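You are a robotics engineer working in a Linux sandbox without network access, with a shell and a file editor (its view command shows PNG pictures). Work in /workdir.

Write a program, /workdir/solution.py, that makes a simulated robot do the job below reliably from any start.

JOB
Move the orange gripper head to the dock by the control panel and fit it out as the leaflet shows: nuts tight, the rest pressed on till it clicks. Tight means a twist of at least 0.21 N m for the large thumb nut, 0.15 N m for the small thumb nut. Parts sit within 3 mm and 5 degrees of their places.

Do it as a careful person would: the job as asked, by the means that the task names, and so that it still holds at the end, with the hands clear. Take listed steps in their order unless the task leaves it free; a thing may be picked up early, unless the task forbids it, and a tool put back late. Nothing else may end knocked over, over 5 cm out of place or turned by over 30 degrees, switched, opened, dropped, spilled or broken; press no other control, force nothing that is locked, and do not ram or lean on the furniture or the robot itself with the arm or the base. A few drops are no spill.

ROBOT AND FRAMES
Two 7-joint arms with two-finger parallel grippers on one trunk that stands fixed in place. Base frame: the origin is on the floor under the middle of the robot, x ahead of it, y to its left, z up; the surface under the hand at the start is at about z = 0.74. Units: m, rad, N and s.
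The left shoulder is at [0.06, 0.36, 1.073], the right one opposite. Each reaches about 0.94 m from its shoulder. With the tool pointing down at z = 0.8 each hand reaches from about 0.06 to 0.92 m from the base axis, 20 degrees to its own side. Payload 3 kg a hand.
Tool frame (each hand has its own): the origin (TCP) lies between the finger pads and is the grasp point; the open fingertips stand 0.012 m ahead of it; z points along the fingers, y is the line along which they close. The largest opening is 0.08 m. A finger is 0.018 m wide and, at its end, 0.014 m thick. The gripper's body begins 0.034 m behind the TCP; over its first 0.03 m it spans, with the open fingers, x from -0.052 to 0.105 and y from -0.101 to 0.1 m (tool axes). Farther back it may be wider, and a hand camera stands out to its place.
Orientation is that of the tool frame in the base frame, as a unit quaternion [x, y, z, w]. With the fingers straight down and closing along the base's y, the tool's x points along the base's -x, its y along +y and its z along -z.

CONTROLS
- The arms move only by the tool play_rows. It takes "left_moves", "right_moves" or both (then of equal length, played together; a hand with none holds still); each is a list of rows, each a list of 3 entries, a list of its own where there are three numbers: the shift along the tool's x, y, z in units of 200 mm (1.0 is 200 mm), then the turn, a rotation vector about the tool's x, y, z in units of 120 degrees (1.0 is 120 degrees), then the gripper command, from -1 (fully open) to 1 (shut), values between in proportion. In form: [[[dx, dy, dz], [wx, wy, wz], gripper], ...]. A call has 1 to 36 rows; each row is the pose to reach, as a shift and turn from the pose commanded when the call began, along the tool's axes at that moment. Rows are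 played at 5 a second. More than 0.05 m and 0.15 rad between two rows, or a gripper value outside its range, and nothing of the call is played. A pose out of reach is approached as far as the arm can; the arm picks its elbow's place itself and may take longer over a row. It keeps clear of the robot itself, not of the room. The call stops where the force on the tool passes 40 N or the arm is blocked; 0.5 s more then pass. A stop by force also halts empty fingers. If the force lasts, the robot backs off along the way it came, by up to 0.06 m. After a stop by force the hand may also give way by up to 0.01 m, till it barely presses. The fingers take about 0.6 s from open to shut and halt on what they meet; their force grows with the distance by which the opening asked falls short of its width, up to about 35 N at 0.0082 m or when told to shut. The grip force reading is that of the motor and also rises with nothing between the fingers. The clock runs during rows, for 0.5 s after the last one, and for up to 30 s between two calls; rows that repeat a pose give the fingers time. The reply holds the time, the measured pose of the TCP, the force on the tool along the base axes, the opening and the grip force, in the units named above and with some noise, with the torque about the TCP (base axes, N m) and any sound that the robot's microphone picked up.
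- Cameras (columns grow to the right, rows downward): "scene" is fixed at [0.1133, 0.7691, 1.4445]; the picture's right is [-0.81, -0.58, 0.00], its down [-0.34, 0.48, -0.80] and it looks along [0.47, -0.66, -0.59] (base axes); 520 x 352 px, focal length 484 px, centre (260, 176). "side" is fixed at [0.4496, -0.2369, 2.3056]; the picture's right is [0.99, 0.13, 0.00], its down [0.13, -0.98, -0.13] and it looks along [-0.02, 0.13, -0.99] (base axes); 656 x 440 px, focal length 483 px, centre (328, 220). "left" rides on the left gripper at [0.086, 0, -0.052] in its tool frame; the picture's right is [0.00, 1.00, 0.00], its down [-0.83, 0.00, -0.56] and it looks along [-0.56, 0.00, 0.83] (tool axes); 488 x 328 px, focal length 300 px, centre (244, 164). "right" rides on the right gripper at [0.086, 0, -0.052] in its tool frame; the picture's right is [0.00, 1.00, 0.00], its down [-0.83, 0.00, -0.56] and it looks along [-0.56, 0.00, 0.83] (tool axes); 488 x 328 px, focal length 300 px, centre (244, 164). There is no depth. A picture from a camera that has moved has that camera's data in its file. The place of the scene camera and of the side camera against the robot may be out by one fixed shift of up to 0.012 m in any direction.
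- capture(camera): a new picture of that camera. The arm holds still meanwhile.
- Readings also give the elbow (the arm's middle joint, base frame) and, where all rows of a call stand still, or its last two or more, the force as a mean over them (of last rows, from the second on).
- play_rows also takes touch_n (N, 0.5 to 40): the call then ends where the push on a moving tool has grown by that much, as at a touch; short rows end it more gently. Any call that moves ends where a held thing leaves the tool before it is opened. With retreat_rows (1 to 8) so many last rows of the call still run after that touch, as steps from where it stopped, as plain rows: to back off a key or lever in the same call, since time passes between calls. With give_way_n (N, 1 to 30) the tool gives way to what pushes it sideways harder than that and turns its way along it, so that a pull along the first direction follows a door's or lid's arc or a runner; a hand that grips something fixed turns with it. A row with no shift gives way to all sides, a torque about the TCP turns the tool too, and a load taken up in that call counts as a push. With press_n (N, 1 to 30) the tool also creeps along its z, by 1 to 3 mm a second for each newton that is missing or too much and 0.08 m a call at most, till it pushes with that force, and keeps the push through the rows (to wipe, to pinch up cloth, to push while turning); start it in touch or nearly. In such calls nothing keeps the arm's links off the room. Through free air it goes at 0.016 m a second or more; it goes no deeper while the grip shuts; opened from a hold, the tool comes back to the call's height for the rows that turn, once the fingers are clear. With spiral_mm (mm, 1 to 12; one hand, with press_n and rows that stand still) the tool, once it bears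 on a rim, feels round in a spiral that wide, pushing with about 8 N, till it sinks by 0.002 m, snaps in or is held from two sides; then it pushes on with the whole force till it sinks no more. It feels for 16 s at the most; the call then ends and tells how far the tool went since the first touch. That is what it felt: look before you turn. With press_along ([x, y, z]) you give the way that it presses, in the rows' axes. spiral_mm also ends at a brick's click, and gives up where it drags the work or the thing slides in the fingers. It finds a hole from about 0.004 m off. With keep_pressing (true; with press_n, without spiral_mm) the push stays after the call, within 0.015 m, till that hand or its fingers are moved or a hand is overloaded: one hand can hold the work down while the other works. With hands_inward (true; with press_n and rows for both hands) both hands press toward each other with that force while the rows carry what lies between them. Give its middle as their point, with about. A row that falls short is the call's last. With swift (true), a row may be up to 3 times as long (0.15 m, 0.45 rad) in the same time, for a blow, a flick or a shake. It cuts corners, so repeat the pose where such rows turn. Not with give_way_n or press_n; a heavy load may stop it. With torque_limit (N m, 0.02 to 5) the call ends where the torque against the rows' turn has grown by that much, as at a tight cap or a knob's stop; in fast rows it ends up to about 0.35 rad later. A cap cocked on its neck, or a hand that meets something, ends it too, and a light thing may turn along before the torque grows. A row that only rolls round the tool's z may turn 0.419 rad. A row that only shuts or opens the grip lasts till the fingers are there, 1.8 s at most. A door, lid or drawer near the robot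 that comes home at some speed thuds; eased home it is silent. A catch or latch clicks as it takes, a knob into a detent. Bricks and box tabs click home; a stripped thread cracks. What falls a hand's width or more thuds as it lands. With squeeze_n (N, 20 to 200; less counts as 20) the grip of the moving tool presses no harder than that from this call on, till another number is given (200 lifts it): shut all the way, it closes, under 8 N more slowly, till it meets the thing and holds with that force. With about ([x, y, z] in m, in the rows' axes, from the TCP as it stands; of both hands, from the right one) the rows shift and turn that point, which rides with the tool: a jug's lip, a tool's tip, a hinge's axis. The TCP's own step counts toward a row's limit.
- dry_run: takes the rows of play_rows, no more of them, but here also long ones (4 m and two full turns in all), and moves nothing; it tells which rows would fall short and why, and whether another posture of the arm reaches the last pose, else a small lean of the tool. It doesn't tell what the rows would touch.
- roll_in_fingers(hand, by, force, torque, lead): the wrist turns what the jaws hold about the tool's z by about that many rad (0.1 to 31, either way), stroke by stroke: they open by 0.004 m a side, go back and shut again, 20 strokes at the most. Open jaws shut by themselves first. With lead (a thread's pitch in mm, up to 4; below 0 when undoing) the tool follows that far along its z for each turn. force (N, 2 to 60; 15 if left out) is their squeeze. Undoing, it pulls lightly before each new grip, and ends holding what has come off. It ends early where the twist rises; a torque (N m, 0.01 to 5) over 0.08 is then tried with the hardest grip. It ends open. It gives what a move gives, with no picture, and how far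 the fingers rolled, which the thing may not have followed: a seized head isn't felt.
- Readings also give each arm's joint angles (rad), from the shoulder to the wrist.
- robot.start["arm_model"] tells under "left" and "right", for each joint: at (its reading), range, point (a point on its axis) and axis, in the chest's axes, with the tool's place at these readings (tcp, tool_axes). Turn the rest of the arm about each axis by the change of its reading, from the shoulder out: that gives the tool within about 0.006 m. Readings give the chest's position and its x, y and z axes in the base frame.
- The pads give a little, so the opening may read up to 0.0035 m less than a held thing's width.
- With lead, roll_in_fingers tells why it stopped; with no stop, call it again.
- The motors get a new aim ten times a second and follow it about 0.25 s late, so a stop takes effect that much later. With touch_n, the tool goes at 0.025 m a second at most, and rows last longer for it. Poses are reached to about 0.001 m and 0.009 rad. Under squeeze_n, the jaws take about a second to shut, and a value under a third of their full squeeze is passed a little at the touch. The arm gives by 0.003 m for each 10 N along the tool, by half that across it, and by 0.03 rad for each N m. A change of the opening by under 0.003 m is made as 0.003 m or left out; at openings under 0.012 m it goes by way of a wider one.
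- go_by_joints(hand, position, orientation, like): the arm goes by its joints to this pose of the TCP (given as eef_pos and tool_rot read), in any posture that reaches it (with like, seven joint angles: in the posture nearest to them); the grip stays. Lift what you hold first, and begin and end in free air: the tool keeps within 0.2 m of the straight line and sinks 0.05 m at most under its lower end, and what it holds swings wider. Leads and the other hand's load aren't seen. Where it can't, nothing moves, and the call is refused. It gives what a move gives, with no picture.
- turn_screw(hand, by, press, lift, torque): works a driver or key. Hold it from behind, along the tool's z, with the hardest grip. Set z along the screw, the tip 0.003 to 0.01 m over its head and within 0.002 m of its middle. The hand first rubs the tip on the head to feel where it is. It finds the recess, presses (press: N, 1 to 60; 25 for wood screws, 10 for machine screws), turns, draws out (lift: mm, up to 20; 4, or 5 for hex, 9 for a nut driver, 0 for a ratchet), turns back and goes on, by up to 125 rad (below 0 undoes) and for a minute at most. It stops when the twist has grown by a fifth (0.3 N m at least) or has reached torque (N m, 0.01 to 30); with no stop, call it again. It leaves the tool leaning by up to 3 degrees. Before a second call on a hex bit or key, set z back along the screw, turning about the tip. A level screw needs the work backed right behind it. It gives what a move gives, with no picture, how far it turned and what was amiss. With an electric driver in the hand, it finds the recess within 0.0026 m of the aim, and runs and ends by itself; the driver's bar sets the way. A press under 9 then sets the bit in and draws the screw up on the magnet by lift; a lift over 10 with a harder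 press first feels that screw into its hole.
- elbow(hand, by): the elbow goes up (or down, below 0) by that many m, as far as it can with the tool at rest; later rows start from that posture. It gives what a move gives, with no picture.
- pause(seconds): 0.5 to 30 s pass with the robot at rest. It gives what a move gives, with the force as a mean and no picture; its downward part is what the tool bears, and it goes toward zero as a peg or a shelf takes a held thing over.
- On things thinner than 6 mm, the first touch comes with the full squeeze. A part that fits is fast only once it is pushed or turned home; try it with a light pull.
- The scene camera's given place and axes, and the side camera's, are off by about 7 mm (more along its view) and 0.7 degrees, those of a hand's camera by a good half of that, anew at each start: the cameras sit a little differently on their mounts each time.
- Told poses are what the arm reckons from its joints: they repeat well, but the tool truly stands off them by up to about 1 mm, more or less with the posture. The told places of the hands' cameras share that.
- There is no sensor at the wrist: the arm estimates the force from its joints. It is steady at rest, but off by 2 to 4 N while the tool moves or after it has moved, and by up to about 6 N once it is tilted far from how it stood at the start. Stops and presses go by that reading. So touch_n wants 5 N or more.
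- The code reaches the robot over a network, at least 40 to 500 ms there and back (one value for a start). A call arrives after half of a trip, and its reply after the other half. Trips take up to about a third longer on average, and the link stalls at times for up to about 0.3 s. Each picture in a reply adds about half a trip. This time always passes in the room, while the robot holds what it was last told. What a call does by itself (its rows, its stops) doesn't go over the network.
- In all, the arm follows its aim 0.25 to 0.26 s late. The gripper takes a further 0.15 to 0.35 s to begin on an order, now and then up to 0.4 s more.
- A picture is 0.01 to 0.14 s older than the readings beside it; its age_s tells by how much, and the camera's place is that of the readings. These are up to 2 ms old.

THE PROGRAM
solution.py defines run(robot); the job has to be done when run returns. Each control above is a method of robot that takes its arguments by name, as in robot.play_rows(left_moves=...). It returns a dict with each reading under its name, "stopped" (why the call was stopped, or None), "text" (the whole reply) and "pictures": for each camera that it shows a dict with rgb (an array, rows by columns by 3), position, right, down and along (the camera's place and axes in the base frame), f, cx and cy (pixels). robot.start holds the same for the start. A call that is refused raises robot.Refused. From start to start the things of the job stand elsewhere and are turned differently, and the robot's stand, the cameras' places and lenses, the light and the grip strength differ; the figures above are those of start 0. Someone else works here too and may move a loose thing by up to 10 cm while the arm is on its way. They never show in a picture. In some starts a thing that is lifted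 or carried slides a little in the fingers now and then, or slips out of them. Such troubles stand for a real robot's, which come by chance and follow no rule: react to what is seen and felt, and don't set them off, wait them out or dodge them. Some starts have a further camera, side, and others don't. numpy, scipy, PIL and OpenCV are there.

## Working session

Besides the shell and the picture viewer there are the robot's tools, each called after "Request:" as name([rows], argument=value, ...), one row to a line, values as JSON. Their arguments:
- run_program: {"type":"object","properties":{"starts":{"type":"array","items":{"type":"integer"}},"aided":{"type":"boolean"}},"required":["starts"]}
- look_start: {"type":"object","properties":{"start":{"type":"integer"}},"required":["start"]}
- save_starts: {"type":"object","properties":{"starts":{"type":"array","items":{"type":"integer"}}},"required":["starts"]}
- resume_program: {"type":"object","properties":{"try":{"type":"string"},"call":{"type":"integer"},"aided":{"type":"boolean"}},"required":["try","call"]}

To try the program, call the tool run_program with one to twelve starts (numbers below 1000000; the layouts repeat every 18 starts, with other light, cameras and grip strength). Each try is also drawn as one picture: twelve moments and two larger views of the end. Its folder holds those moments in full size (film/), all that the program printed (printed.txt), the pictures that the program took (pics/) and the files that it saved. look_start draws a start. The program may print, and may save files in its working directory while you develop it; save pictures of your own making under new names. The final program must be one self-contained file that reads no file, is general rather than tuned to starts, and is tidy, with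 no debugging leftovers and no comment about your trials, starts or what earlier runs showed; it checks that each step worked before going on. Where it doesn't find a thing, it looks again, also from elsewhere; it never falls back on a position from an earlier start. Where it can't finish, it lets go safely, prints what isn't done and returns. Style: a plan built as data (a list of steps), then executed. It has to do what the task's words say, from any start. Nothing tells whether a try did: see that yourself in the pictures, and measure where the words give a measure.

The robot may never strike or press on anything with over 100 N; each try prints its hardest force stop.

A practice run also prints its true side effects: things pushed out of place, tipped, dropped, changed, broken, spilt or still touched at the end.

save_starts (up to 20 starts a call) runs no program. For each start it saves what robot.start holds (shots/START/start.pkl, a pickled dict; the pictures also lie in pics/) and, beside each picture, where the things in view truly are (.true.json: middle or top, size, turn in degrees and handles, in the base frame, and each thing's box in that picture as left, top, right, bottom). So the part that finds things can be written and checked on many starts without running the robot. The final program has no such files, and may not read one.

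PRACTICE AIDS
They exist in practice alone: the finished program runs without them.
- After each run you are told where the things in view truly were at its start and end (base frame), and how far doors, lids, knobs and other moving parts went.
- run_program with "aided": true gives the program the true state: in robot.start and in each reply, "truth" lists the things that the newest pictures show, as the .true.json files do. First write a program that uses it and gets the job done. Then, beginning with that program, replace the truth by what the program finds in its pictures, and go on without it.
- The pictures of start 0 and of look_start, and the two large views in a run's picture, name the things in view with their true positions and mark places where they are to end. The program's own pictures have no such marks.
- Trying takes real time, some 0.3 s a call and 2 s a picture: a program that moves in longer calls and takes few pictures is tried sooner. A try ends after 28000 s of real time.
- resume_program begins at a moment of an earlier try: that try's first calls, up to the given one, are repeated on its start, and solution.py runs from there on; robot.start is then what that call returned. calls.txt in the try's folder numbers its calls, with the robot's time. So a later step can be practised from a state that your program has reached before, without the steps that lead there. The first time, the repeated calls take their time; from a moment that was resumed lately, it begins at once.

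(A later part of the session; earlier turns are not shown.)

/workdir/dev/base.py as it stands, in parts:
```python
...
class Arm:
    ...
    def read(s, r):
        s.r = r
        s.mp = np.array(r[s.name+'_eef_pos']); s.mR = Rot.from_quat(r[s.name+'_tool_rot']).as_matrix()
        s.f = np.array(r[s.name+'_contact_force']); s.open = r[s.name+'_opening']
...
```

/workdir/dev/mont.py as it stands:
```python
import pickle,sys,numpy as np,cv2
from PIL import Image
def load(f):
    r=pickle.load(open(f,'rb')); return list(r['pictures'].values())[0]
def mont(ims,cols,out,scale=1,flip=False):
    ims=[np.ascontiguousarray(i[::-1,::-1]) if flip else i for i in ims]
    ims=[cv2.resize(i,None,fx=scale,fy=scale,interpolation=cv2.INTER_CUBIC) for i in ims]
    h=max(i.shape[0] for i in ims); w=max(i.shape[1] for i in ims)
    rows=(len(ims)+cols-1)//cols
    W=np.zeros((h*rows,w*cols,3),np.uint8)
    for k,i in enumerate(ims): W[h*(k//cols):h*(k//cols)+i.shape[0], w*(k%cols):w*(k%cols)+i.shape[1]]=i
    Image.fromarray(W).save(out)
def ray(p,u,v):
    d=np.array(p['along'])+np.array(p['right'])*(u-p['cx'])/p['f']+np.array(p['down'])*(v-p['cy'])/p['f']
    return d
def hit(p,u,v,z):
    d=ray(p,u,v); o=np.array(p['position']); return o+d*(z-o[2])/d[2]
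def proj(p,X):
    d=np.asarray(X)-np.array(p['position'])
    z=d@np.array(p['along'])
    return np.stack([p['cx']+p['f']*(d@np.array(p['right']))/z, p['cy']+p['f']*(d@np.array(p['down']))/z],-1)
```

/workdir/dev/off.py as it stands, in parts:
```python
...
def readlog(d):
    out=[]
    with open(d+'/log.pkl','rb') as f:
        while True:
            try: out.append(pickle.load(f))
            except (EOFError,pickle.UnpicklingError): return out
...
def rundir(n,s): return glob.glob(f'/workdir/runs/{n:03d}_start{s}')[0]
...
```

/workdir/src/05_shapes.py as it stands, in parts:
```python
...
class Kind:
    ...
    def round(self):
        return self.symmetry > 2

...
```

```bash
cd /workdir; cat > tmp/t30.py <<'EOF'
exec(open('/workdir/dev/off.py').read())
for st in (55,56,57,59,60,61,62,63,64,65,67,70):
    log=readlog(rundir(16,st)); calls=[x for x in log[1:] if x[0]=='play_rows']
    for a in('left','right'):
        R=[r for n,k,r in calls if a+'_moves' in k]; q=np.array([r[a+'_joint angles'] for r in R]); p=np.array([r[a+'_eef_pos'] for r in R])
        rad=np.hypot(p[:,0]-.06,abs(p[:,1]-(.36 if a=='left' else -.36)))
        print(st,a[0],'min',q.min(0).round(1),'max',q.max(0).round(1),'r',rad.min().round(2),rad.max().round(2))
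    del log,calls
EOF
python3 tmp/t30.py
```

```text
55 l min [ 0.1 -1.  -0.8  1.3 -0.7  0.3 -1.4] max [1.3 1.1 0.2 2.7 0.8 1.8 1.4] r 0.33 0.73
55 r min [-0.7 -0.7 -0.3  1.3 -0.7  0.3 -2.2] max [0.6 1.  0.7 2.8 0.2 1.8 1.5] r 0.33 0.69
56 l min [-2.1 -0.8 -0.4  1.1 -0.6  0.2 -2.1] max [0.8 1.1 2.  2.8 0.6 1.8 1.8] r 0.33 0.76
56 r min [-2.3 -0.9 -0.2  1.1 -0.7  0.3 -2.1] max [0.7 1.2 2.2 2.8 0.8 1.9 1.4] r 0.33 0.77
57 l min [-1.7 -1.4 -0.6  1.5 -0.4  0.1 -2.2] max [1.  0.9 1.9 3.  1.8 1.6 1.3] r 0.28 0.7
57 r min [-0.2 -0.7 -0.4  1.3 -0.5  0.2 -2.2] max [1.  0.9 0.6 2.8 0.3 1.8 1.5] r 0.33 0.73
59 l min [-0.  -0.9 -1.2  1.3 -0.6  0.1 -2.2] max [1.4 0.9 0.2 2.8 0.9 1.8 1.4] r 0.33 0.7
59 r min [-0.4 -0.7 -0.3  1.2 -0.5  0.1 -1.5] max [0.8 1.  0.5 2.8 0.3 1.8 1.4] r 0.33 0.75
60 l min [-0.2 -0.8 -0.5  1.4 -0.5  0.  -2.9] max [1.1 0.8 0.3 2.9 0.5 1.7 1.4] r 0.33 0.68
60 r min [-0.8 -0.7 -0.3  1.3 -0.8 -0.  -1.2] max [0.6 0.8 0.9 2.9 0.3 1.8 1.4] r 0.33 0.69
61 l min [-0.1 -1.  -2.6  1.1 -0.7  0.3 -3.3] max [2.1 1.2 0.2 2.7 1.  1.8 1.4] r 0.33 0.83
61 r min [-0.3 -0.7 -0.6  1.  -0.5  0.3 -3.1] max [0.8 1.2 0.5 2.8 0.6 1.8 1.4] r 0.33 0.81
62 l min [-0.4 -0.8 -0.7  1.3 -0.5  0.3 -2.8] max [1.4 0.9 0.4 2.8 0.7 1.8 1.4] r 0.33 0.72
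62 r min [-1.  -0.8 -0.2  1.3 -0.9  0.3 -2.2] max [0.6 1.  1.  2.8 0.4 1.8 1.4] r 0.33 0.73
63 l min [ 0.1 -0.9 -0.8  1.3 -0.5  0.3 -2.7] max [1.4 0.8 0.3 2.8 0.9 1.8 1.4] r 0.33 0.63
63 r min [-1.9 -0.7 -1.6  1.3 -0.6 -0.6 -3.7] max [2.6 1.5 2.3 3.  2.9 1.7 1.4] r 0.22 0.6
64 l min [ 0.1 -1.  -2.5  1.3 -0.7  0.3 -2.6] max [2.1 0.8 0.2 2.7 1.  1.8 1.4] r 0.33 0.64
64 r min [-0.9 -0.8 -0.2  1.3 -1.2  0.  -2.1] max [0.5 1.  0.9 3.  0.4 1.8 1.4] r 0.31 0.68
65 l min [-0.4 -0.8 -0.5  1.2 -0.5  0.1 -1.8] max [0.9 1.1 0.4 2.8 0.5 1.8 1.4] r 0.33 0.75
65 r min [-0.3 -1.  -2.5  1.3 -0.7  0.4 -2. ] max [2.4 0.9 0.5 2.7 1.1 1.8 1.4] r 0.33 0.69
67 l min [-0.2 -0.8 -0.6  1.3 -0.6  0.  -1.3] max [1.  0.9 0.2 2.8 0.3 1.8 1.9] r 0.33 0.69
67 r min [-0.5 -0.7 -0.3  1.3 -0.5  0.  -2.4] max [0.7 0.9 0.5 2.9 0.5 1.8 1.4] r 0.33 0.68
70 l min [-0.6 -0.8 -0.7  1.  -0.7  0.4 -2.4] max [1.  1.2 0.6 2.8 0.6 1.7 1.8] r 0.33 0.78
70 r min [-2.6 -0.8 -0.3  1.2 -1.3  0.4 -2.6] max [0.7 1.1 2.5 2.8 0.8 1.8 1.4] r 0.33 0.74
```

```bash
cd /workdir; ls; wc -l src/*.py dev/*; cat dev/b.sh; cat src/00_head.py src/05_shapes.py
```

```text
__pycache__
dev
pics
runs
shots
solution.py
src
start0
tmp
   88 src/00_head.py
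  187 src/05_shapes.py
  137 src/10_arm.py
  210 src/20_vision.py
  126 src/30_find.py
  133 src/40_bench.py
   58 src/45_plan.py
  145 src/47_choose.py
  410 src/50_job.py
    2 dev/b.sh
   45 dev/base.py
   10 dev/calls.py
    3 dev/ctx.sh
   14 dev/e1.py
   23 dev/e2.py
   26 dev/e3.py
   13 dev/e4.py
   67 dev/e5.py
   23 dev/e6.py
   12 dev/e7.py
   13 dev/fast.py
   79 dev/geo.py
   21 dev/mont.py
   54 dev/off.py
   14 dev/pic.py
   44 dev/rec.py
    6 dev/state.py
   47 dev/x.py
 2010 total
#!/bin/bash
cd /workdir; cat src/*.py dev/rec.py "$@" > solution.py; python3 -m py_compile solution.py && echo built
"""Mount the orange gripper head on the dock and fit it out as the leaflet shows.

Both hand cameras are first calibrated on the dock's yellow marks. Every part is
then found by colour, measured by fitting its edges, measured again in the fingers,
and set in its place under force control. Lengths are in metres, angles in radians,
and a pose is a 4 x 4 matrix in the base frame.
"""
import itertools
import math
from contextlib import suppress
from dataclasses import dataclass, replace
from functools import cached_property

import cv2
import numpy as np
from scipy.optimize import least_squares
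from scipy.spatial.transform import Rotation

TABLE = 0.74
DOCK_TOP = TABLE + 0.020


class Trouble(Exception):
    """An attempt at a step did not work out."""


# ---------------------------------------------------------------- geometry

def pose(position=(0, 0, 0), rotvec=(0, 0, 0)):
    result = np.eye(4)
    result[:3, :3] = Rotation.from_rotvec(np.array(rotvec, float)).as_matrix()
    result[:3, 3] = position
    return result


def level(x, y, z, yaw=0.0):
    return pose((x, y, z), (0, 0, yaw))


def raised(frame, height):
    return level(0, 0, height) @ frame


def at_height(frame, z):
    return raised(frame, z - frame[2, 3])


def apply(frame, points):
    return np.asarray(points) @ frame[:3, :3].T + frame[:3, 3]


def inverse(frame):
    return np.linalg.inv(frame)


def rotvec_of(frame):
    return Rotation.from_matrix(frame[:3, :3]).as_rotvec()


def yaw_of(frame):
    return math.atan2(-frame[0, 1], frame[1, 1])


def tilt_of(frame):
    """The angle between the frame's z axis and the vertical, up or down."""
    return math.acos(min(1.0, abs(frame[2, 2])))


def wrap(angle, period=2 * math.pi):
    return (angle + period / 2) % period - period / 2


def length(vector):
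    return float(np.linalg.norm(vector))


def apart(a, b):
    """The distance between two poses, seen from above."""
    return length(a[:2, 3] - b[:2, 3])


DOWN = pose(rotvec=(0, math.pi, 0))


def tool_at(x, y, z, yaw=0.0, lean=0.0):
    """The tool pointing down; at yaw 0 its camera is on the robot's side and looks ahead."""
    return level(x, y, z, yaw) @ DOWN @ pose(rotvec=(0, lean, 0))


# ---------------------------------------------------------------- shapes

# Colour weights that are high inside a thing and low beside it; ANY takes every change of colour.
ANY, DARK, YELLOW = (0, 0, 0), (-0.33, -0.33, -0.33), (0.7, 0.3, -1.0)
BLUE, ORANGE = (-0.8, -0.2, 1.0), (0.8, -0.6, -0.2)


def millimetres(values):
    return np.array(values, float) / 1000


def block(x, y, z):
    """The corners of a box, from its ranges in mm."""
    return millimetres(list(itertools.product(x, y, z)))


def ring(radius, z, x=0, y=0, count=36):
    angles = np.linspace(0, 2 * math.pi, count, endpoint=False)
    return millimetres(np.column_stack([x + radius * np.cos(angles), y + radius * np.sin(angles),
                                        np.full(count, z)]))


def turned(*profile, x=0, y=0):
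    """Points on a convex round piece, from pairs of radius and height in mm."""
    return np.vstack([ring(radius, z, x, y) for radius, z in profile])


def rounded(corners, radius):
    directions = np.array([d for d in itertools.product((-1, -0.4, 0, 0.4, 1), repeat=3) if max(map(abs, d)) == 1])
    directions = directions / np.linalg.norm(directions, axis=1, keepdims=True)
    inner = corners - np.sign(corners - corners.mean(0)) * radius / 1000
    return (inner[:, None] + directions * radius / 1000).reshape(-1, 3)


def flat(z, *corners):
    return millimetres([(x, y, z) for x, y in corners])


@dataclass(eq=False)
class Edge:
    """A closed line to look for: a flat loop (anticlockwise) or the outline of a convex piece."""
    points: np.ndarray
    tint: tuple
    solid: bool = False
    hidden_by: tuple = ()


@dataclass(eq=False)
class Kind:
    """A kind of part. Its frame lies in the middle of its foot, with z up.

    pieces are convex, each with a colour; the first is the one to recognise it by.
    """
    name: str
    pieces: list
    colours: list
    edges: list
    width: float = 0.0
    grip_point: tuple = (0, 0, 0)
    symmetry: int = 24

    @property
    def round(self):
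        return self.symmetry > 2

    @cached_property
    def spins(self):
        """Turns about its axis that leave it looking the same."""
        return [level(0, 0, 0, 2 * math.pi * i / self.symmetry) for i in range(self.symmetry)]

    @cached_property
    def points(self):
        return np.vstack(self.pieces)

    @cached_property
    def height(self):
        return self.points[:, 2].max()


@dataclass(eq=False)
class Part:
    kind: Kind
    frame: np.ndarray
    score: float = 1.0

    @property
    def pieces(self):
        return [apply(self.frame, piece) for piece in self.kind.pieces]

    @property
    def middle(self):
        return apply(self.frame, (0, 0, self.kind.height / 2))


def make_nut(name, diameter, height, foot, bore):
    body, collar = turned((diameter / 2, 4), (diameter / 2, height)), turned((foot / 2, 0), (foot / 2, 4))
    edges = [Edge(body, YELLOW, True, (collar,)), Edge(collar, YELLOW, True, (body,))]
    return Kind(name, [body, collar, ring(bore / 2, height)], ["yellow", "yellow", "dark"], edges,
                diameter / 1000, (0, 0, 0.019))


def make_tip():
    body = turned((8, 0), (8, 32), (6.2, 34))
    return Kind("black finger tip", [body], ["black"], [Edge(body, DARK, True)], 0.016, (0, 0, 0.027))


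def make_coupling():
    sleeve, neck, cap = turned((9, 0), (9, 25)), turned((7.5, 25), (7.5, 32)), turned((7, 32), (7, 34))
    edges = [Edge(sleeve, BLUE, True, (neck, cap)), Edge(cap, BLUE, True, (sleeve,))]
    return Kind("blue air coupling", [sleeve, neck, cap], ["blue", "any", "blue"], edges, 0.018, (0, 0, 0.029))


def make_pusher():
    cap, foot = turned((16, 30), (16, 39), (15, 40)), turned((8.5, 0), (8.5, 16))
    spring = turned((7, 16), (7, 30))
    edges = [Edge(cap, YELLOW, True, (foot, spring)), Edge(foot, DARK, True, (cap, spring))]
    return Kind("yellow part pusher", [cap, foot, spring], ["yellow", "dark", "any"], edges, 0.032, (0, 0, 0.036))


def make_finger():
    top = flat(14, (-25, -39), (-9.5, -39), (-9.5, -11), (25, -11), (25, 11), (-9.5, 11), (-9.5, 39), (-25, 39))
    pins = tuple(turned((4, 14), (4, 28), x=-17, y=y) for y in (-30, 30))
    pieces = [block((-25, -9.5), (-39, 39), (0, 14)), block((-9.5, 25), (-11, 11), (0, 14)), *pins]
    edges = [Edge(top, ANY, False, pins), Edge(ring(3, 14, -2), DARK, False, pins),
             Edge(ring(3.5, 14, 14), DARK, False, pins)]
    return Kind("gripper finger", pieces, ["any"] * 4, edges, 0.022, (0.005, 0, 0.015), 1)


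def make_head():
    body = rounded(block((-69, 69), (-28, 28), (0, 55)), 3)
    bar = block((-16, 16), (-84, 84), (0, 8))
    ends = tuple(block((69 * s, 108 * s), (-15, 15), (0, 30)) for s in (-1, 1))
    jaws = tuple(block((14.5 * s, 69 * s), (-11, 11), (55, 61)) for s in (-1, 1))
    studs = tuple(turned((3, 61), (3, 87), x=58 * s) for s in (-1, 1))
    pins = (turned((4.5, 55), (4.5, 68)), *(turned((2.5, 61), (2.5, 68), x=42 * s) for s in (-1, 1)))
    nipples = tuple(turned((3.5, 30), (3.5, 43), x=93 * s) for s in (-1, 1))
    edges = [Edge(body, ORANGE, True, (*jaws, *studs, *ends)),
             Edge(flat(8, (-16, -84), (16, -84), (16, 84), (-16, 84)), ANY, False, (body,))]
    edges += [Edge(ring(4.5, 8, y=68 * s), DARK, False, (body,)) for s in (-1, 1)]
    edges += [Edge(jaw, tuple(-w for w in ORANGE), True, (*studs, *pins)) for jaw in jaws]
    pieces = [body, bar, *ends, *jaws, *studs, *pins, *nipples]
    return Kind("orange gripper head", pieces, ["orange"] + ["any"] * (len(pieces) - 1), edges,
                0.056, (0, 0, 0.049), 2)


def make_dock():
    """The dock's frame lies in the middle of its top."""
    mark = flat(0, (-6, -17), (6, -17), (6, 17), (-6, 17))
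    pieces = [block((-95, 95), (-85, 85), (-20, 0)), block((-85, 85), (-104, 104), (-20, -15)),
              *(turned((4, 0), (4, 21), x=x) for x in (-68, 68))]
    return Kind("dock", pieces, ["any"] * 4, [Edge(mark + middle, (0.6, 0.5, -0.3)) for middle in MARK_MIDDLES])


def make_panel():
    """The control panel, whose screen leans back; its frame lies on the bench under the screen's middle."""
    screen = apply(pose((0, 0, 0.0885), (0, -0.89, 0)), flat(0, (-85, -130), (85, -130), (85, 130), (-85, 130)))
    pieces = [block((x, x + 5), (-131, 131), (0, min(158, 93 + 1.235 * x))) for x in range(-54, 75, 5)]
    return Kind("control panel", pieces, ["any"] * len(pieces), [Edge(screen, ANY)])


def make_tray():
    pieces = [block((-90, 90), (-62, 62), (0, 12)), block((-82, 82), (-82, 82), (0, 6)),
              *(turned((4, 12), (4, 22), x=x) for x in (-68, 68))]
    return Kind("tray", pieces, ["any"] * 4, [Edge(flat(12, (-90, -62), (90, -62), (90, 62), (-90, 62)), DARK)])


MARK_MIDDLES = millimetres(list(itertools.product((-88, 88), (-67, 67), (0,))))
DOCK, HEAD, FINGER = make_dock(), make_head(), make_finger()
PUSHER, TIP, COUPLING = make_pusher(), make_tip(), make_coupling()
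LARGE_NUT = make_nut("large thumb nut", 30, 20, 20, 8)
SMALL_NUT = make_nut("small thumb nut", 21, 18, 14, 6)
SMALL_KINDS = (LARGE_NUT, SMALL_NUT, FINGER, PUSHER, TIP, COUPLING)
# The rest of the station, in the dock's frame.
FIXTURES = [Part(make_panel(), level(0.215, -0.05, -0.02)), Part(make_tray(), level(-0.03, 0.31, -0.02))]


def finger_pieces(opening):
    """The robot's own two fingers, in the tool frame."""
    half = opening * 500
    pieces = []
    for s in (-1, 1):
        pieces.append(block((-9, 9), (half * s, (half + 14.5) * s), (-6, 12)))
        pieces.append(np.vstack([block((-9, 9), ((half + 8) * s, (half + 14.5) * s), (-6,)),
                                 block((-10, 10), ((half + 10) * s, (half + 27) * s), (-34, -24))]))
    return pieces
```

```bash
cd /workdir; cat src/10_arm.py src/20_vision.py
```

```text
# ---------------------------------------------------------------- arms

CAMERA_LEAN = 0.5975
CAMERA_ON_TOOL = pose((0.0865, 0.0, -0.0526), (0, -CAMERA_LEAN, 0)) @ level(0, 0, 0, math.pi / 2)
WRIST_ON_TOOL = level(0, 0, -0.24)
FULL_OPENING = 0.08
SHUT = 0.0
REACH = 0.775
WRIST_RANGE = 2.65
TRAVEL_Z = 0.95


class Arm:
    """One arm with its gripper and its camera."""

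    def __init__(self, robot, name):
        self.robot, self.name = robot, name
        self.side = 1 if name == "left" else -1
        self.shoulder = np.array([0.06, 0.36 * self.side])
        self.home = tool_at(0.36, 0.5 * self.side, 1.05)
        self.asked_opening = FULL_OPENING
        self.mount = np.eye(4)
        self.bench_tones = None
        self.load = None
        self.heard = ""
        self.note(robot.start)

    def note(self, reply):
        self.pose = pose(reply[self.name + "_eef_pos"],
                         Rotation.from_quat(reply[self.name + "_tool_rot"]).as_rotvec())
        self.opening = reply[self.name + "_opening"]
        self.twist = reply[self.name + "_torque"][2]
        self.heard += str(reply.get("heard", ""))
        return reply

    @property
    def carried(self):
        """The load in the base frame; self.load has it in the tool frame."""
        return Part(self.load.kind, self.pose @ self.load.frame)

    @property
    def holding(self):
        return self.load is not None and abs(self.opening - self.load.kind.width + 0.001) < 0.003

    def stretch(self, tool):
        return length((tool @ WRIST_ON_TOOL)[:2, 3] - self.shoulder)

    def bearing(self, frame):
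        x, y = frame[:2, 3] - self.shoulder
        return math.atan2(y, x)

    def wrist(self, tool):
        """How far this pose turns the wrist from the middle of its range."""
        return wrap(yaw_of(tool) - self.bearing(tool) + self.side * math.pi / 4)

    def reaches(self, tool):
        return self.stretch(tool) <= REACH and abs(self.wrist(tool)) <= WRIST_RANGE

    def rows(self, steps, **options):
        """Play steps, each a pose relative to the commanded one and an opening."""
        rows = [[(step[:3, 3] / 0.2).tolist(), (rotvec_of(step) / math.radians(120)).tolist(),
                 1 - 2 * float(opening) / FULL_OPENING] for step, opening in steps]
        self.asked_opening = steps[-1][1]
        return self.note(self.robot.play_rows(**{self.name + "_moves": rows}, **options))

    def path(self, start, goal, stride):
        """Poses on the straight line to goal, the wrist turning the way that its range allows."""
        shift = goal[:3, 3] - start[:3, 3]
        swing = (self.wrist(goal) + self.bearing(goal)) - (self.wrist(start) + self.bearing(start))
        if abs(wrap(swing)) < 0.5:
            swing = wrap(swing)
        rest = rotvec_of(inverse(level(0, 0, 0, swing) @ start) @ goal)
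        count = max(1, math.ceil(length(shift) / stride), math.ceil((abs(swing) + length(rest)) / 0.135))
        poses = []
        for part in np.arange(1, count + 1) / count:
            frame = level(0, 0, 0, swing * part) @ start @ pose(rotvec=rest * part)
            frame[:3, 3] = start[:3, 3] + shift * part
            poses.append(frame)
        return poses

    def follow(self, stops, stride=0.04, **options):
        """Move through stops, each a pose and an opening; tells whether nothing stopped the hand."""
        steps, last = [], self.pose
        for frame, opening in stops:
            steps += [(between, opening) for between in self.path(last, frame, stride)]
            last = frame
        while steps:
            back = inverse(self.pose)
            turns = [length(rotvec_of(back @ frame)) for frame, _ in steps[:36]]
            count = next((i for i, turn in enumerate(turns) if turn > 2.8), len(turns))
            if self.rows([(back @ frame, opening) for frame, opening in steps[:count]], **options)["stopped"]:
                return False
            steps = steps[count:]
            if steps:
                steps[:1] = [(between, steps[0][1]) for between in self.path(self.pose, steps[0][0], 0.048)]
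        return True

    def move(self, goal, stride=0.04, **options):
        return self.follow([(goal, self.asked_opening)], stride, **options)

    def settle(self, goal, within=0.0004):
        """Move to goal and take out what the arm falls short by."""
        for _ in range(4):
            if not self.move(goal, 0.012):
                raise Trouble("the hand met something")
            error = inverse(goal) @ self.pose
            if length(error[:2, 3]) < within and abs(error[2, 3]) < 0.0015 and length(rotvec_of(error)) < 0.008:
                return
        if length(error[:3, 3]) > 0.002 or length(rotvec_of(error)) > 0.02:
            raise Trouble("the hand cannot get there")

    def grip(self, opening):
        self.rows([(np.eye(4), opening)])

    def press(self, force):
        """Push down, feeling round for the hole."""
        self.rows([(np.eye(4), self.asked_opening)] * 2, press_n=force, spiral_mm=4)

    def roll(self, angle, thread):
        """One stroke in the fingers; tells whether the twist rose."""
        reply = self.note(self.robot.roll_in_fingers(hand=self.name, by=angle, force=15, torque=1.3 * thread.torque,
                                                     lead=1000 * thread.pitch))
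        self.asked_opening = self.opening
        return "twist" in (reply["stopped"] or "")

    def aimed_at(self, point, distance, yaw, lean):
        """The tool pose whose camera has the point in its middle, pulled within reach."""
        tool = tool_at(0, 0, 0, yaw, lean)
        tool[:3, 3] = np.asarray(point) - apply(tool @ CAMERA_ON_TOOL, (0, 0, distance))
        excess = max(0.0, self.stretch(tool) - (REACH - 0.04))
        bearing = self.bearing(tool @ WRIST_ON_TOOL)
        return level(-excess * math.cos(bearing), -excess * math.sin(bearing), 0) @ tool

    def look(self):
        return Shot(self.robot.capture(camera=self.name)["pictures"][self.name], self)

# ---------------------------------------------------------------- pictures

def disc(radius):
    return cv2.getStructuringElement(cv2.MORPH_ELLIPSE, (2 * radius + 1, 2 * radius + 1))


class Shot:
    """A hand camera's picture, with the pose of the tool that it was taken from."""

    def __init__(self, picture, arm):
        self.arm, self.opening = arm, arm.opening
        self.rgb = np.asarray(picture["rgb"], np.float32)
        self.focal = picture["f"]
        self.centre = np.array([picture["cx"], picture["cy"]]) - 0.5
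        axes = np.column_stack([picture["right"], picture["down"], picture["along"]])
        self.tool = pose(rotvec=Rotation.from_matrix(axes).as_rotvec()) @ inverse(CAMERA_ON_TOOL)
        self.tool[:3, 3] = arm.pose[:3, 3]

    @property
    def camera(self):
        return self.tool @ CAMERA_ON_TOOL @ self.arm.mount

    def project(self, points):
        camera = self.camera
        local = (np.asarray(points) - camera[:3, 3]) @ camera[:3, :3]
        return self.centre + self.focal * local[..., :2] / np.maximum(local[..., 2:], 1e-3)

    def rays(self, pixels):
        flat = (np.asarray(pixels, float) - self.centre) / self.focal
        return np.concatenate([flat, np.ones_like(flat[..., :1])], -1) @ self.camera[:3, :3].T

    def on_plane(self, pixels, z):
        rays, origin = self.rays(pixels), self.camera[:3, 3]
        return origin + rays * (z - origin[2]) / np.minimum(rays[..., 2:], -1e-3)

    def hull(self, points):
        return cv2.convexHull(self.project(points).astype(np.float32))[:, 0]

    def outside(self, pixels, points, margin):
        """Which pixels lie clear of the convex piece that the points span."""
        hull = self.hull(points)
        return np.array([cv2.pointPolygonTest(hull, (float(u), float(v)), True) < -margin for u, v in pixels], bool)

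    def shows(self, pixels, margin=4):
        """Which pixels lie inside the picture and clear of the robot's fingers."""
        size = np.array(self.rgb.shape[1::-1])
        return ((pixels > margin) & (pixels < size - 1 - margin)).all(-1) & (self.sample(self.blind, pixels) == 0)

    @staticmethod
    def sample(image, pixels, how=cv2.INTER_LINEAR):
        grid = np.asarray(pixels, np.float32).reshape(len(pixels), -1, 2)
        values = cv2.remap(image, grid[..., 0], grid[..., 1], how, borderMode=cv2.BORDER_REPLICATE)
        return values.reshape(np.shape(pixels)[:-1] + image.shape[2:])

    def paint(self, pieces, corner=0, shape=None):
        """A mask of the pieces, over the whole picture or a window of it."""
        mask = np.zeros(shape or self.rgb.shape[:2], np.uint8)
        for points in pieces:
            corners = np.clip(self.hull(points) - corner, -20000, 20000)
            cv2.fillConvexPoly(mask, np.round(corners * 8).astype(np.int32), 1, shift=3)
        return mask

    @cached_property
    def blind(self):
        mask = self.paint([apply(self.tool, piece) for piece in finger_pieces(self.opening)])
        return cv2.dilate(mask, disc(3))

    @cached_property
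    def raw_tones(self):
        """Redness, blueness and brightness, all logarithmic."""
        red, green, blue = np.moveaxis(cv2.GaussianBlur(self.rgb, (0, 0), 0.7) + 4, 2, 0)
        return np.log(np.dstack([red / green, blue / green, (red + green + blue) / 3]))

    @cached_property
    def bench_tones(self):
        """The bench's tones: those known for this camera, or else of the yellowest wide and dull area."""
        tones = cv2.blur(self.raw_tones, (5, 5))[::3, ::3].reshape(-1, 3)
        guess = self.arm.bench_tones
        if guess is None:
            dull = tones[(tones[:, 2] > 3.9) & (abs(tones[:, 0]) < 0.3) & (abs(tones[:, 1] + 0.15) < 0.45)]
            guess = np.median(dull[dull[:, 1] <= np.percentile(dull[:, 1], 30)], 0) if len(dull) else tones.mean(0)
        alike = (abs(tones - guess) < (0.06, 0.08, 0.6)).all(1)
        return np.median(tones[alike], 0) if alike.mean() > 0.1 else guess

    @cached_property
    def balanced(self):
        """The picture scaled so that the bench is a middling grey."""
        red, blue, bright = self.bench_tones
        return self.rgb * np.exp(np.float32([-red, 0, -blue]) + 4.8 - bright)

    @cached_property
    def masks(self):
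        """Colours, judged against the bench."""
        tones = self.raw_tones - self.bench_tones
        red, blue, bright = np.moveaxis(cv2.blur(tones, (3, 3)), 2, 0)
        bench = (abs(red) < 0.05) & (blue > -0.13) & (blue < 0.05) & (bright > -1.3) & (self.rgb.min(2) < 235)
        weight = (bench & (abs(bright) < 0.7)).astype(np.float32)
        light = cv2.GaussianBlur(weight * bright, (0, 0), 20) / (cv2.GaussianBlur(weight, (0, 0), 20) + 0.02)
        red, blue, bright = np.moveaxis(tones, 2, 0)
        bright = bright - light
        bench &= (bright > -0.8) & (bright < 0.25)
        masks = {"bench": bench, "any": ~bench, "dark": bright < -0.6,
                 "yellow": (blue < -0.25) & (red > -0.2) & (red < 0.45) & (bright > -1.5),
                 "orange": (red > 0.5) & (bright > -1.2),
                 "blue": (blue > 0.42) & (red < -0.15) & (bright > -1.4),
                 "black": (bright < -0.9) & (abs(blue - 0.1) < 0.4)}
        return {name: (mask & (self.blind == 0)).astype(np.uint8) for name, mask in masks.items()}

    def blobs(self, colour, least=25, known=0):
        """The patches of one colour outside the known mask, each as an array of pixels."""
        mask = cv2.morphologyEx(self.masks[colour] * (known == 0), cv2.MORPH_CLOSE, disc(1))
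        _, labels, stats, _ = cv2.connectedComponentsWithStats(cv2.morphologyEx(mask, cv2.MORPH_OPEN, disc(1)))
        return [np.argwhere(labels == label)[:, ::-1].astype(float)
                for label in range(1, len(stats)) if stats[label, cv2.CC_STAT_AREA] >= least]


# ---------------------------------------------------------------- fitting edges

def edge_samples(shot, frame, edges, covers=()):
    """Visible points along the edges in the thing's frame, with their inward normals in the picture and tints."""
    samples = []
    for edge in edges:
        corners = edge.points
        if edge.solid:
            pixels = shot.project(apply(frame, corners)).astype(np.float32)
            corners = corners[cv2.convexHull(pixels, clockwise=True, returnPoints=False)[:, 0]]
        elif (shot.camera[:3, 3] - apply(frame, corners[0])) @ frame[:3, 2] < 0:
            continue
        corners = np.vstack([corners, corners[:1]])
        pixels = shot.project(apply(frame, corners))
        run = np.r_[0, np.cumsum(np.linalg.norm(np.diff(pixels, axis=0), axis=1))]
        stops = np.linspace(0, run[-1], int(np.clip(run[-1] / 3, 16, 110)), endpoint=False)
        points, before, after = (np.column_stack([np.interp(stops + shift, run, c, period=run[-1]) for c in corners.T])
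                                 for shift in (0, -1.5, 1.5))
        pixels = shot.project(apply(frame, points))
        along = shot.project(apply(frame, after)) - shot.project(apply(frame, before))
        along /= np.linalg.norm(along, axis=1, keepdims=True) + 1e-9
        keep = shot.shows(pixels)
        for piece in [apply(frame, piece) for piece in edge.hidden_by] + list(covers):
            keep &= shot.outside(pixels, piece, 1.5)
        samples.append(np.hstack([points, along[:, ::-1] * (1, -1), np.tile(edge.tint, (len(points), 1))])[keep])
    return np.vstack(samples + [np.zeros((0, 8))])


def seek_edges(shot, frame, samples, reach):
    """The strongest edge within reach pixels across each sample, and whether there is one."""
    pixels, normals, tints = shot.project(apply(frame, samples[:, :3])), samples[:, 3:5], samples[:, 5:]
    offsets = np.arange(-reach - 1, reach + 1.01, 0.25)
    across = pixels[:, None] + offsets[:, None] * normals[:, None]
    sideways = (normals[:, ::-1] * (1, -1))[:, None]
    profile = sum(shot.sample(shot.balanced, across + k * sideways, cv2.INTER_CUBIC) for k in (-1, 0, 1)) / 3
    change, offsets = profile[:, 6:] - profile[:, :-6], offsets[3:-3]
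    strength = np.where(tints.any(1)[:, None], (change * tints[:, None]).sum(2), np.linalg.norm(change, axis=2) / 2)
    padded = np.pad(strength, ((0, 0), (1, 1)), constant_values=np.inf)
    peaks = (strength >= padded[:, :-2]) & (strength >= padded[:, 2:])
    best = np.clip(np.argmax(peaks * strength * np.exp(-0.5 * (offsets / reach) ** 2), 1), 1, len(offsets) - 2)
    rows = np.arange(len(best))
    left, middle, right = (strength[rows, best + k] for k in (-1, 0, 1))
    offset = offsets[best] + 0.25 * np.clip((left - right) / (2 * (left - 2 * middle + right) - 1e-6), -1, 1)
    return pixels + offset[:, None] * normals, peaks[rows, best] & (middle > 7)


def fit_edges(shots, edges, place, spread, reaches, covers=()):
    """Find the parameters for which place(parameters, shot) lays the edges onto those in the pictures.

    They start at zero and are expected within their spread. Also gives the share of
    the visible edges that was found where it should be.
    """
    spread = np.asarray(spread, float)
    scaled, share = np.zeros(len(spread)), 0.0
    for reach in reaches:
        seen, total = [], 0
        for shot in shots:
            frame = place(scaled * spread, shot)
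            samples = edge_samples(shot, frame, edges, covers)
            total += len(samples)
            if len(samples):
                pixels, found = seek_edges(shot, frame, samples, reach)
                seen.append((shot, samples[found], pixels[found]))
        if sum(len(samples) for _, samples, _ in seen) < 8:
            return scaled * spread, 0.0
        scale = max(0.5, reach / 4)

        def misses(values):
            return np.concatenate([((shot.project(apply(frame, samples[:, :3])) - pixels) * samples[:, 3:5]).sum(1)
                                   for shot, samples, pixels in seen for frame in [place(values * spread, shot)]])

        def cost(values):
            miss = misses(values) / scale
            return np.r_[0.5 * np.sign(miss) * np.sqrt(np.log1p(miss ** 2)), values]

        scaled = least_squares(cost, scaled, max_nfev=12, ftol=1e-4, diff_step=None).x
        share = np.sum(abs(misses(scaled)) < 1.2) / total
    return scaled * spread, float(share)


def nudged(frame, change, pivot=(0, 0, 0)):
    """The frame shifted and turned (about a pivot of its own) along the base's axes."""
    middle = apply(frame, pivot)
    return pose(middle + change[:3], change[3:6]) @ pose(-middle) @ frame


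def fit_pose(shots, edges, guess, shift, turn, reaches=(6, 3, 2), covers=()):
    """A thing's pose from its edges; shift and turn tell how far off the guess may be on each base axis."""
    pivot = edges[0].points.mean(0)
    spread = np.r_[np.broadcast_to(shift, 3), np.broadcast_to(turn, 3)]
    change, share = fit_edges(shots, edges, lambda values, _: nudged(guess, values, pivot), spread, reaches, covers)
    return nudged(guess, change, pivot), share
```

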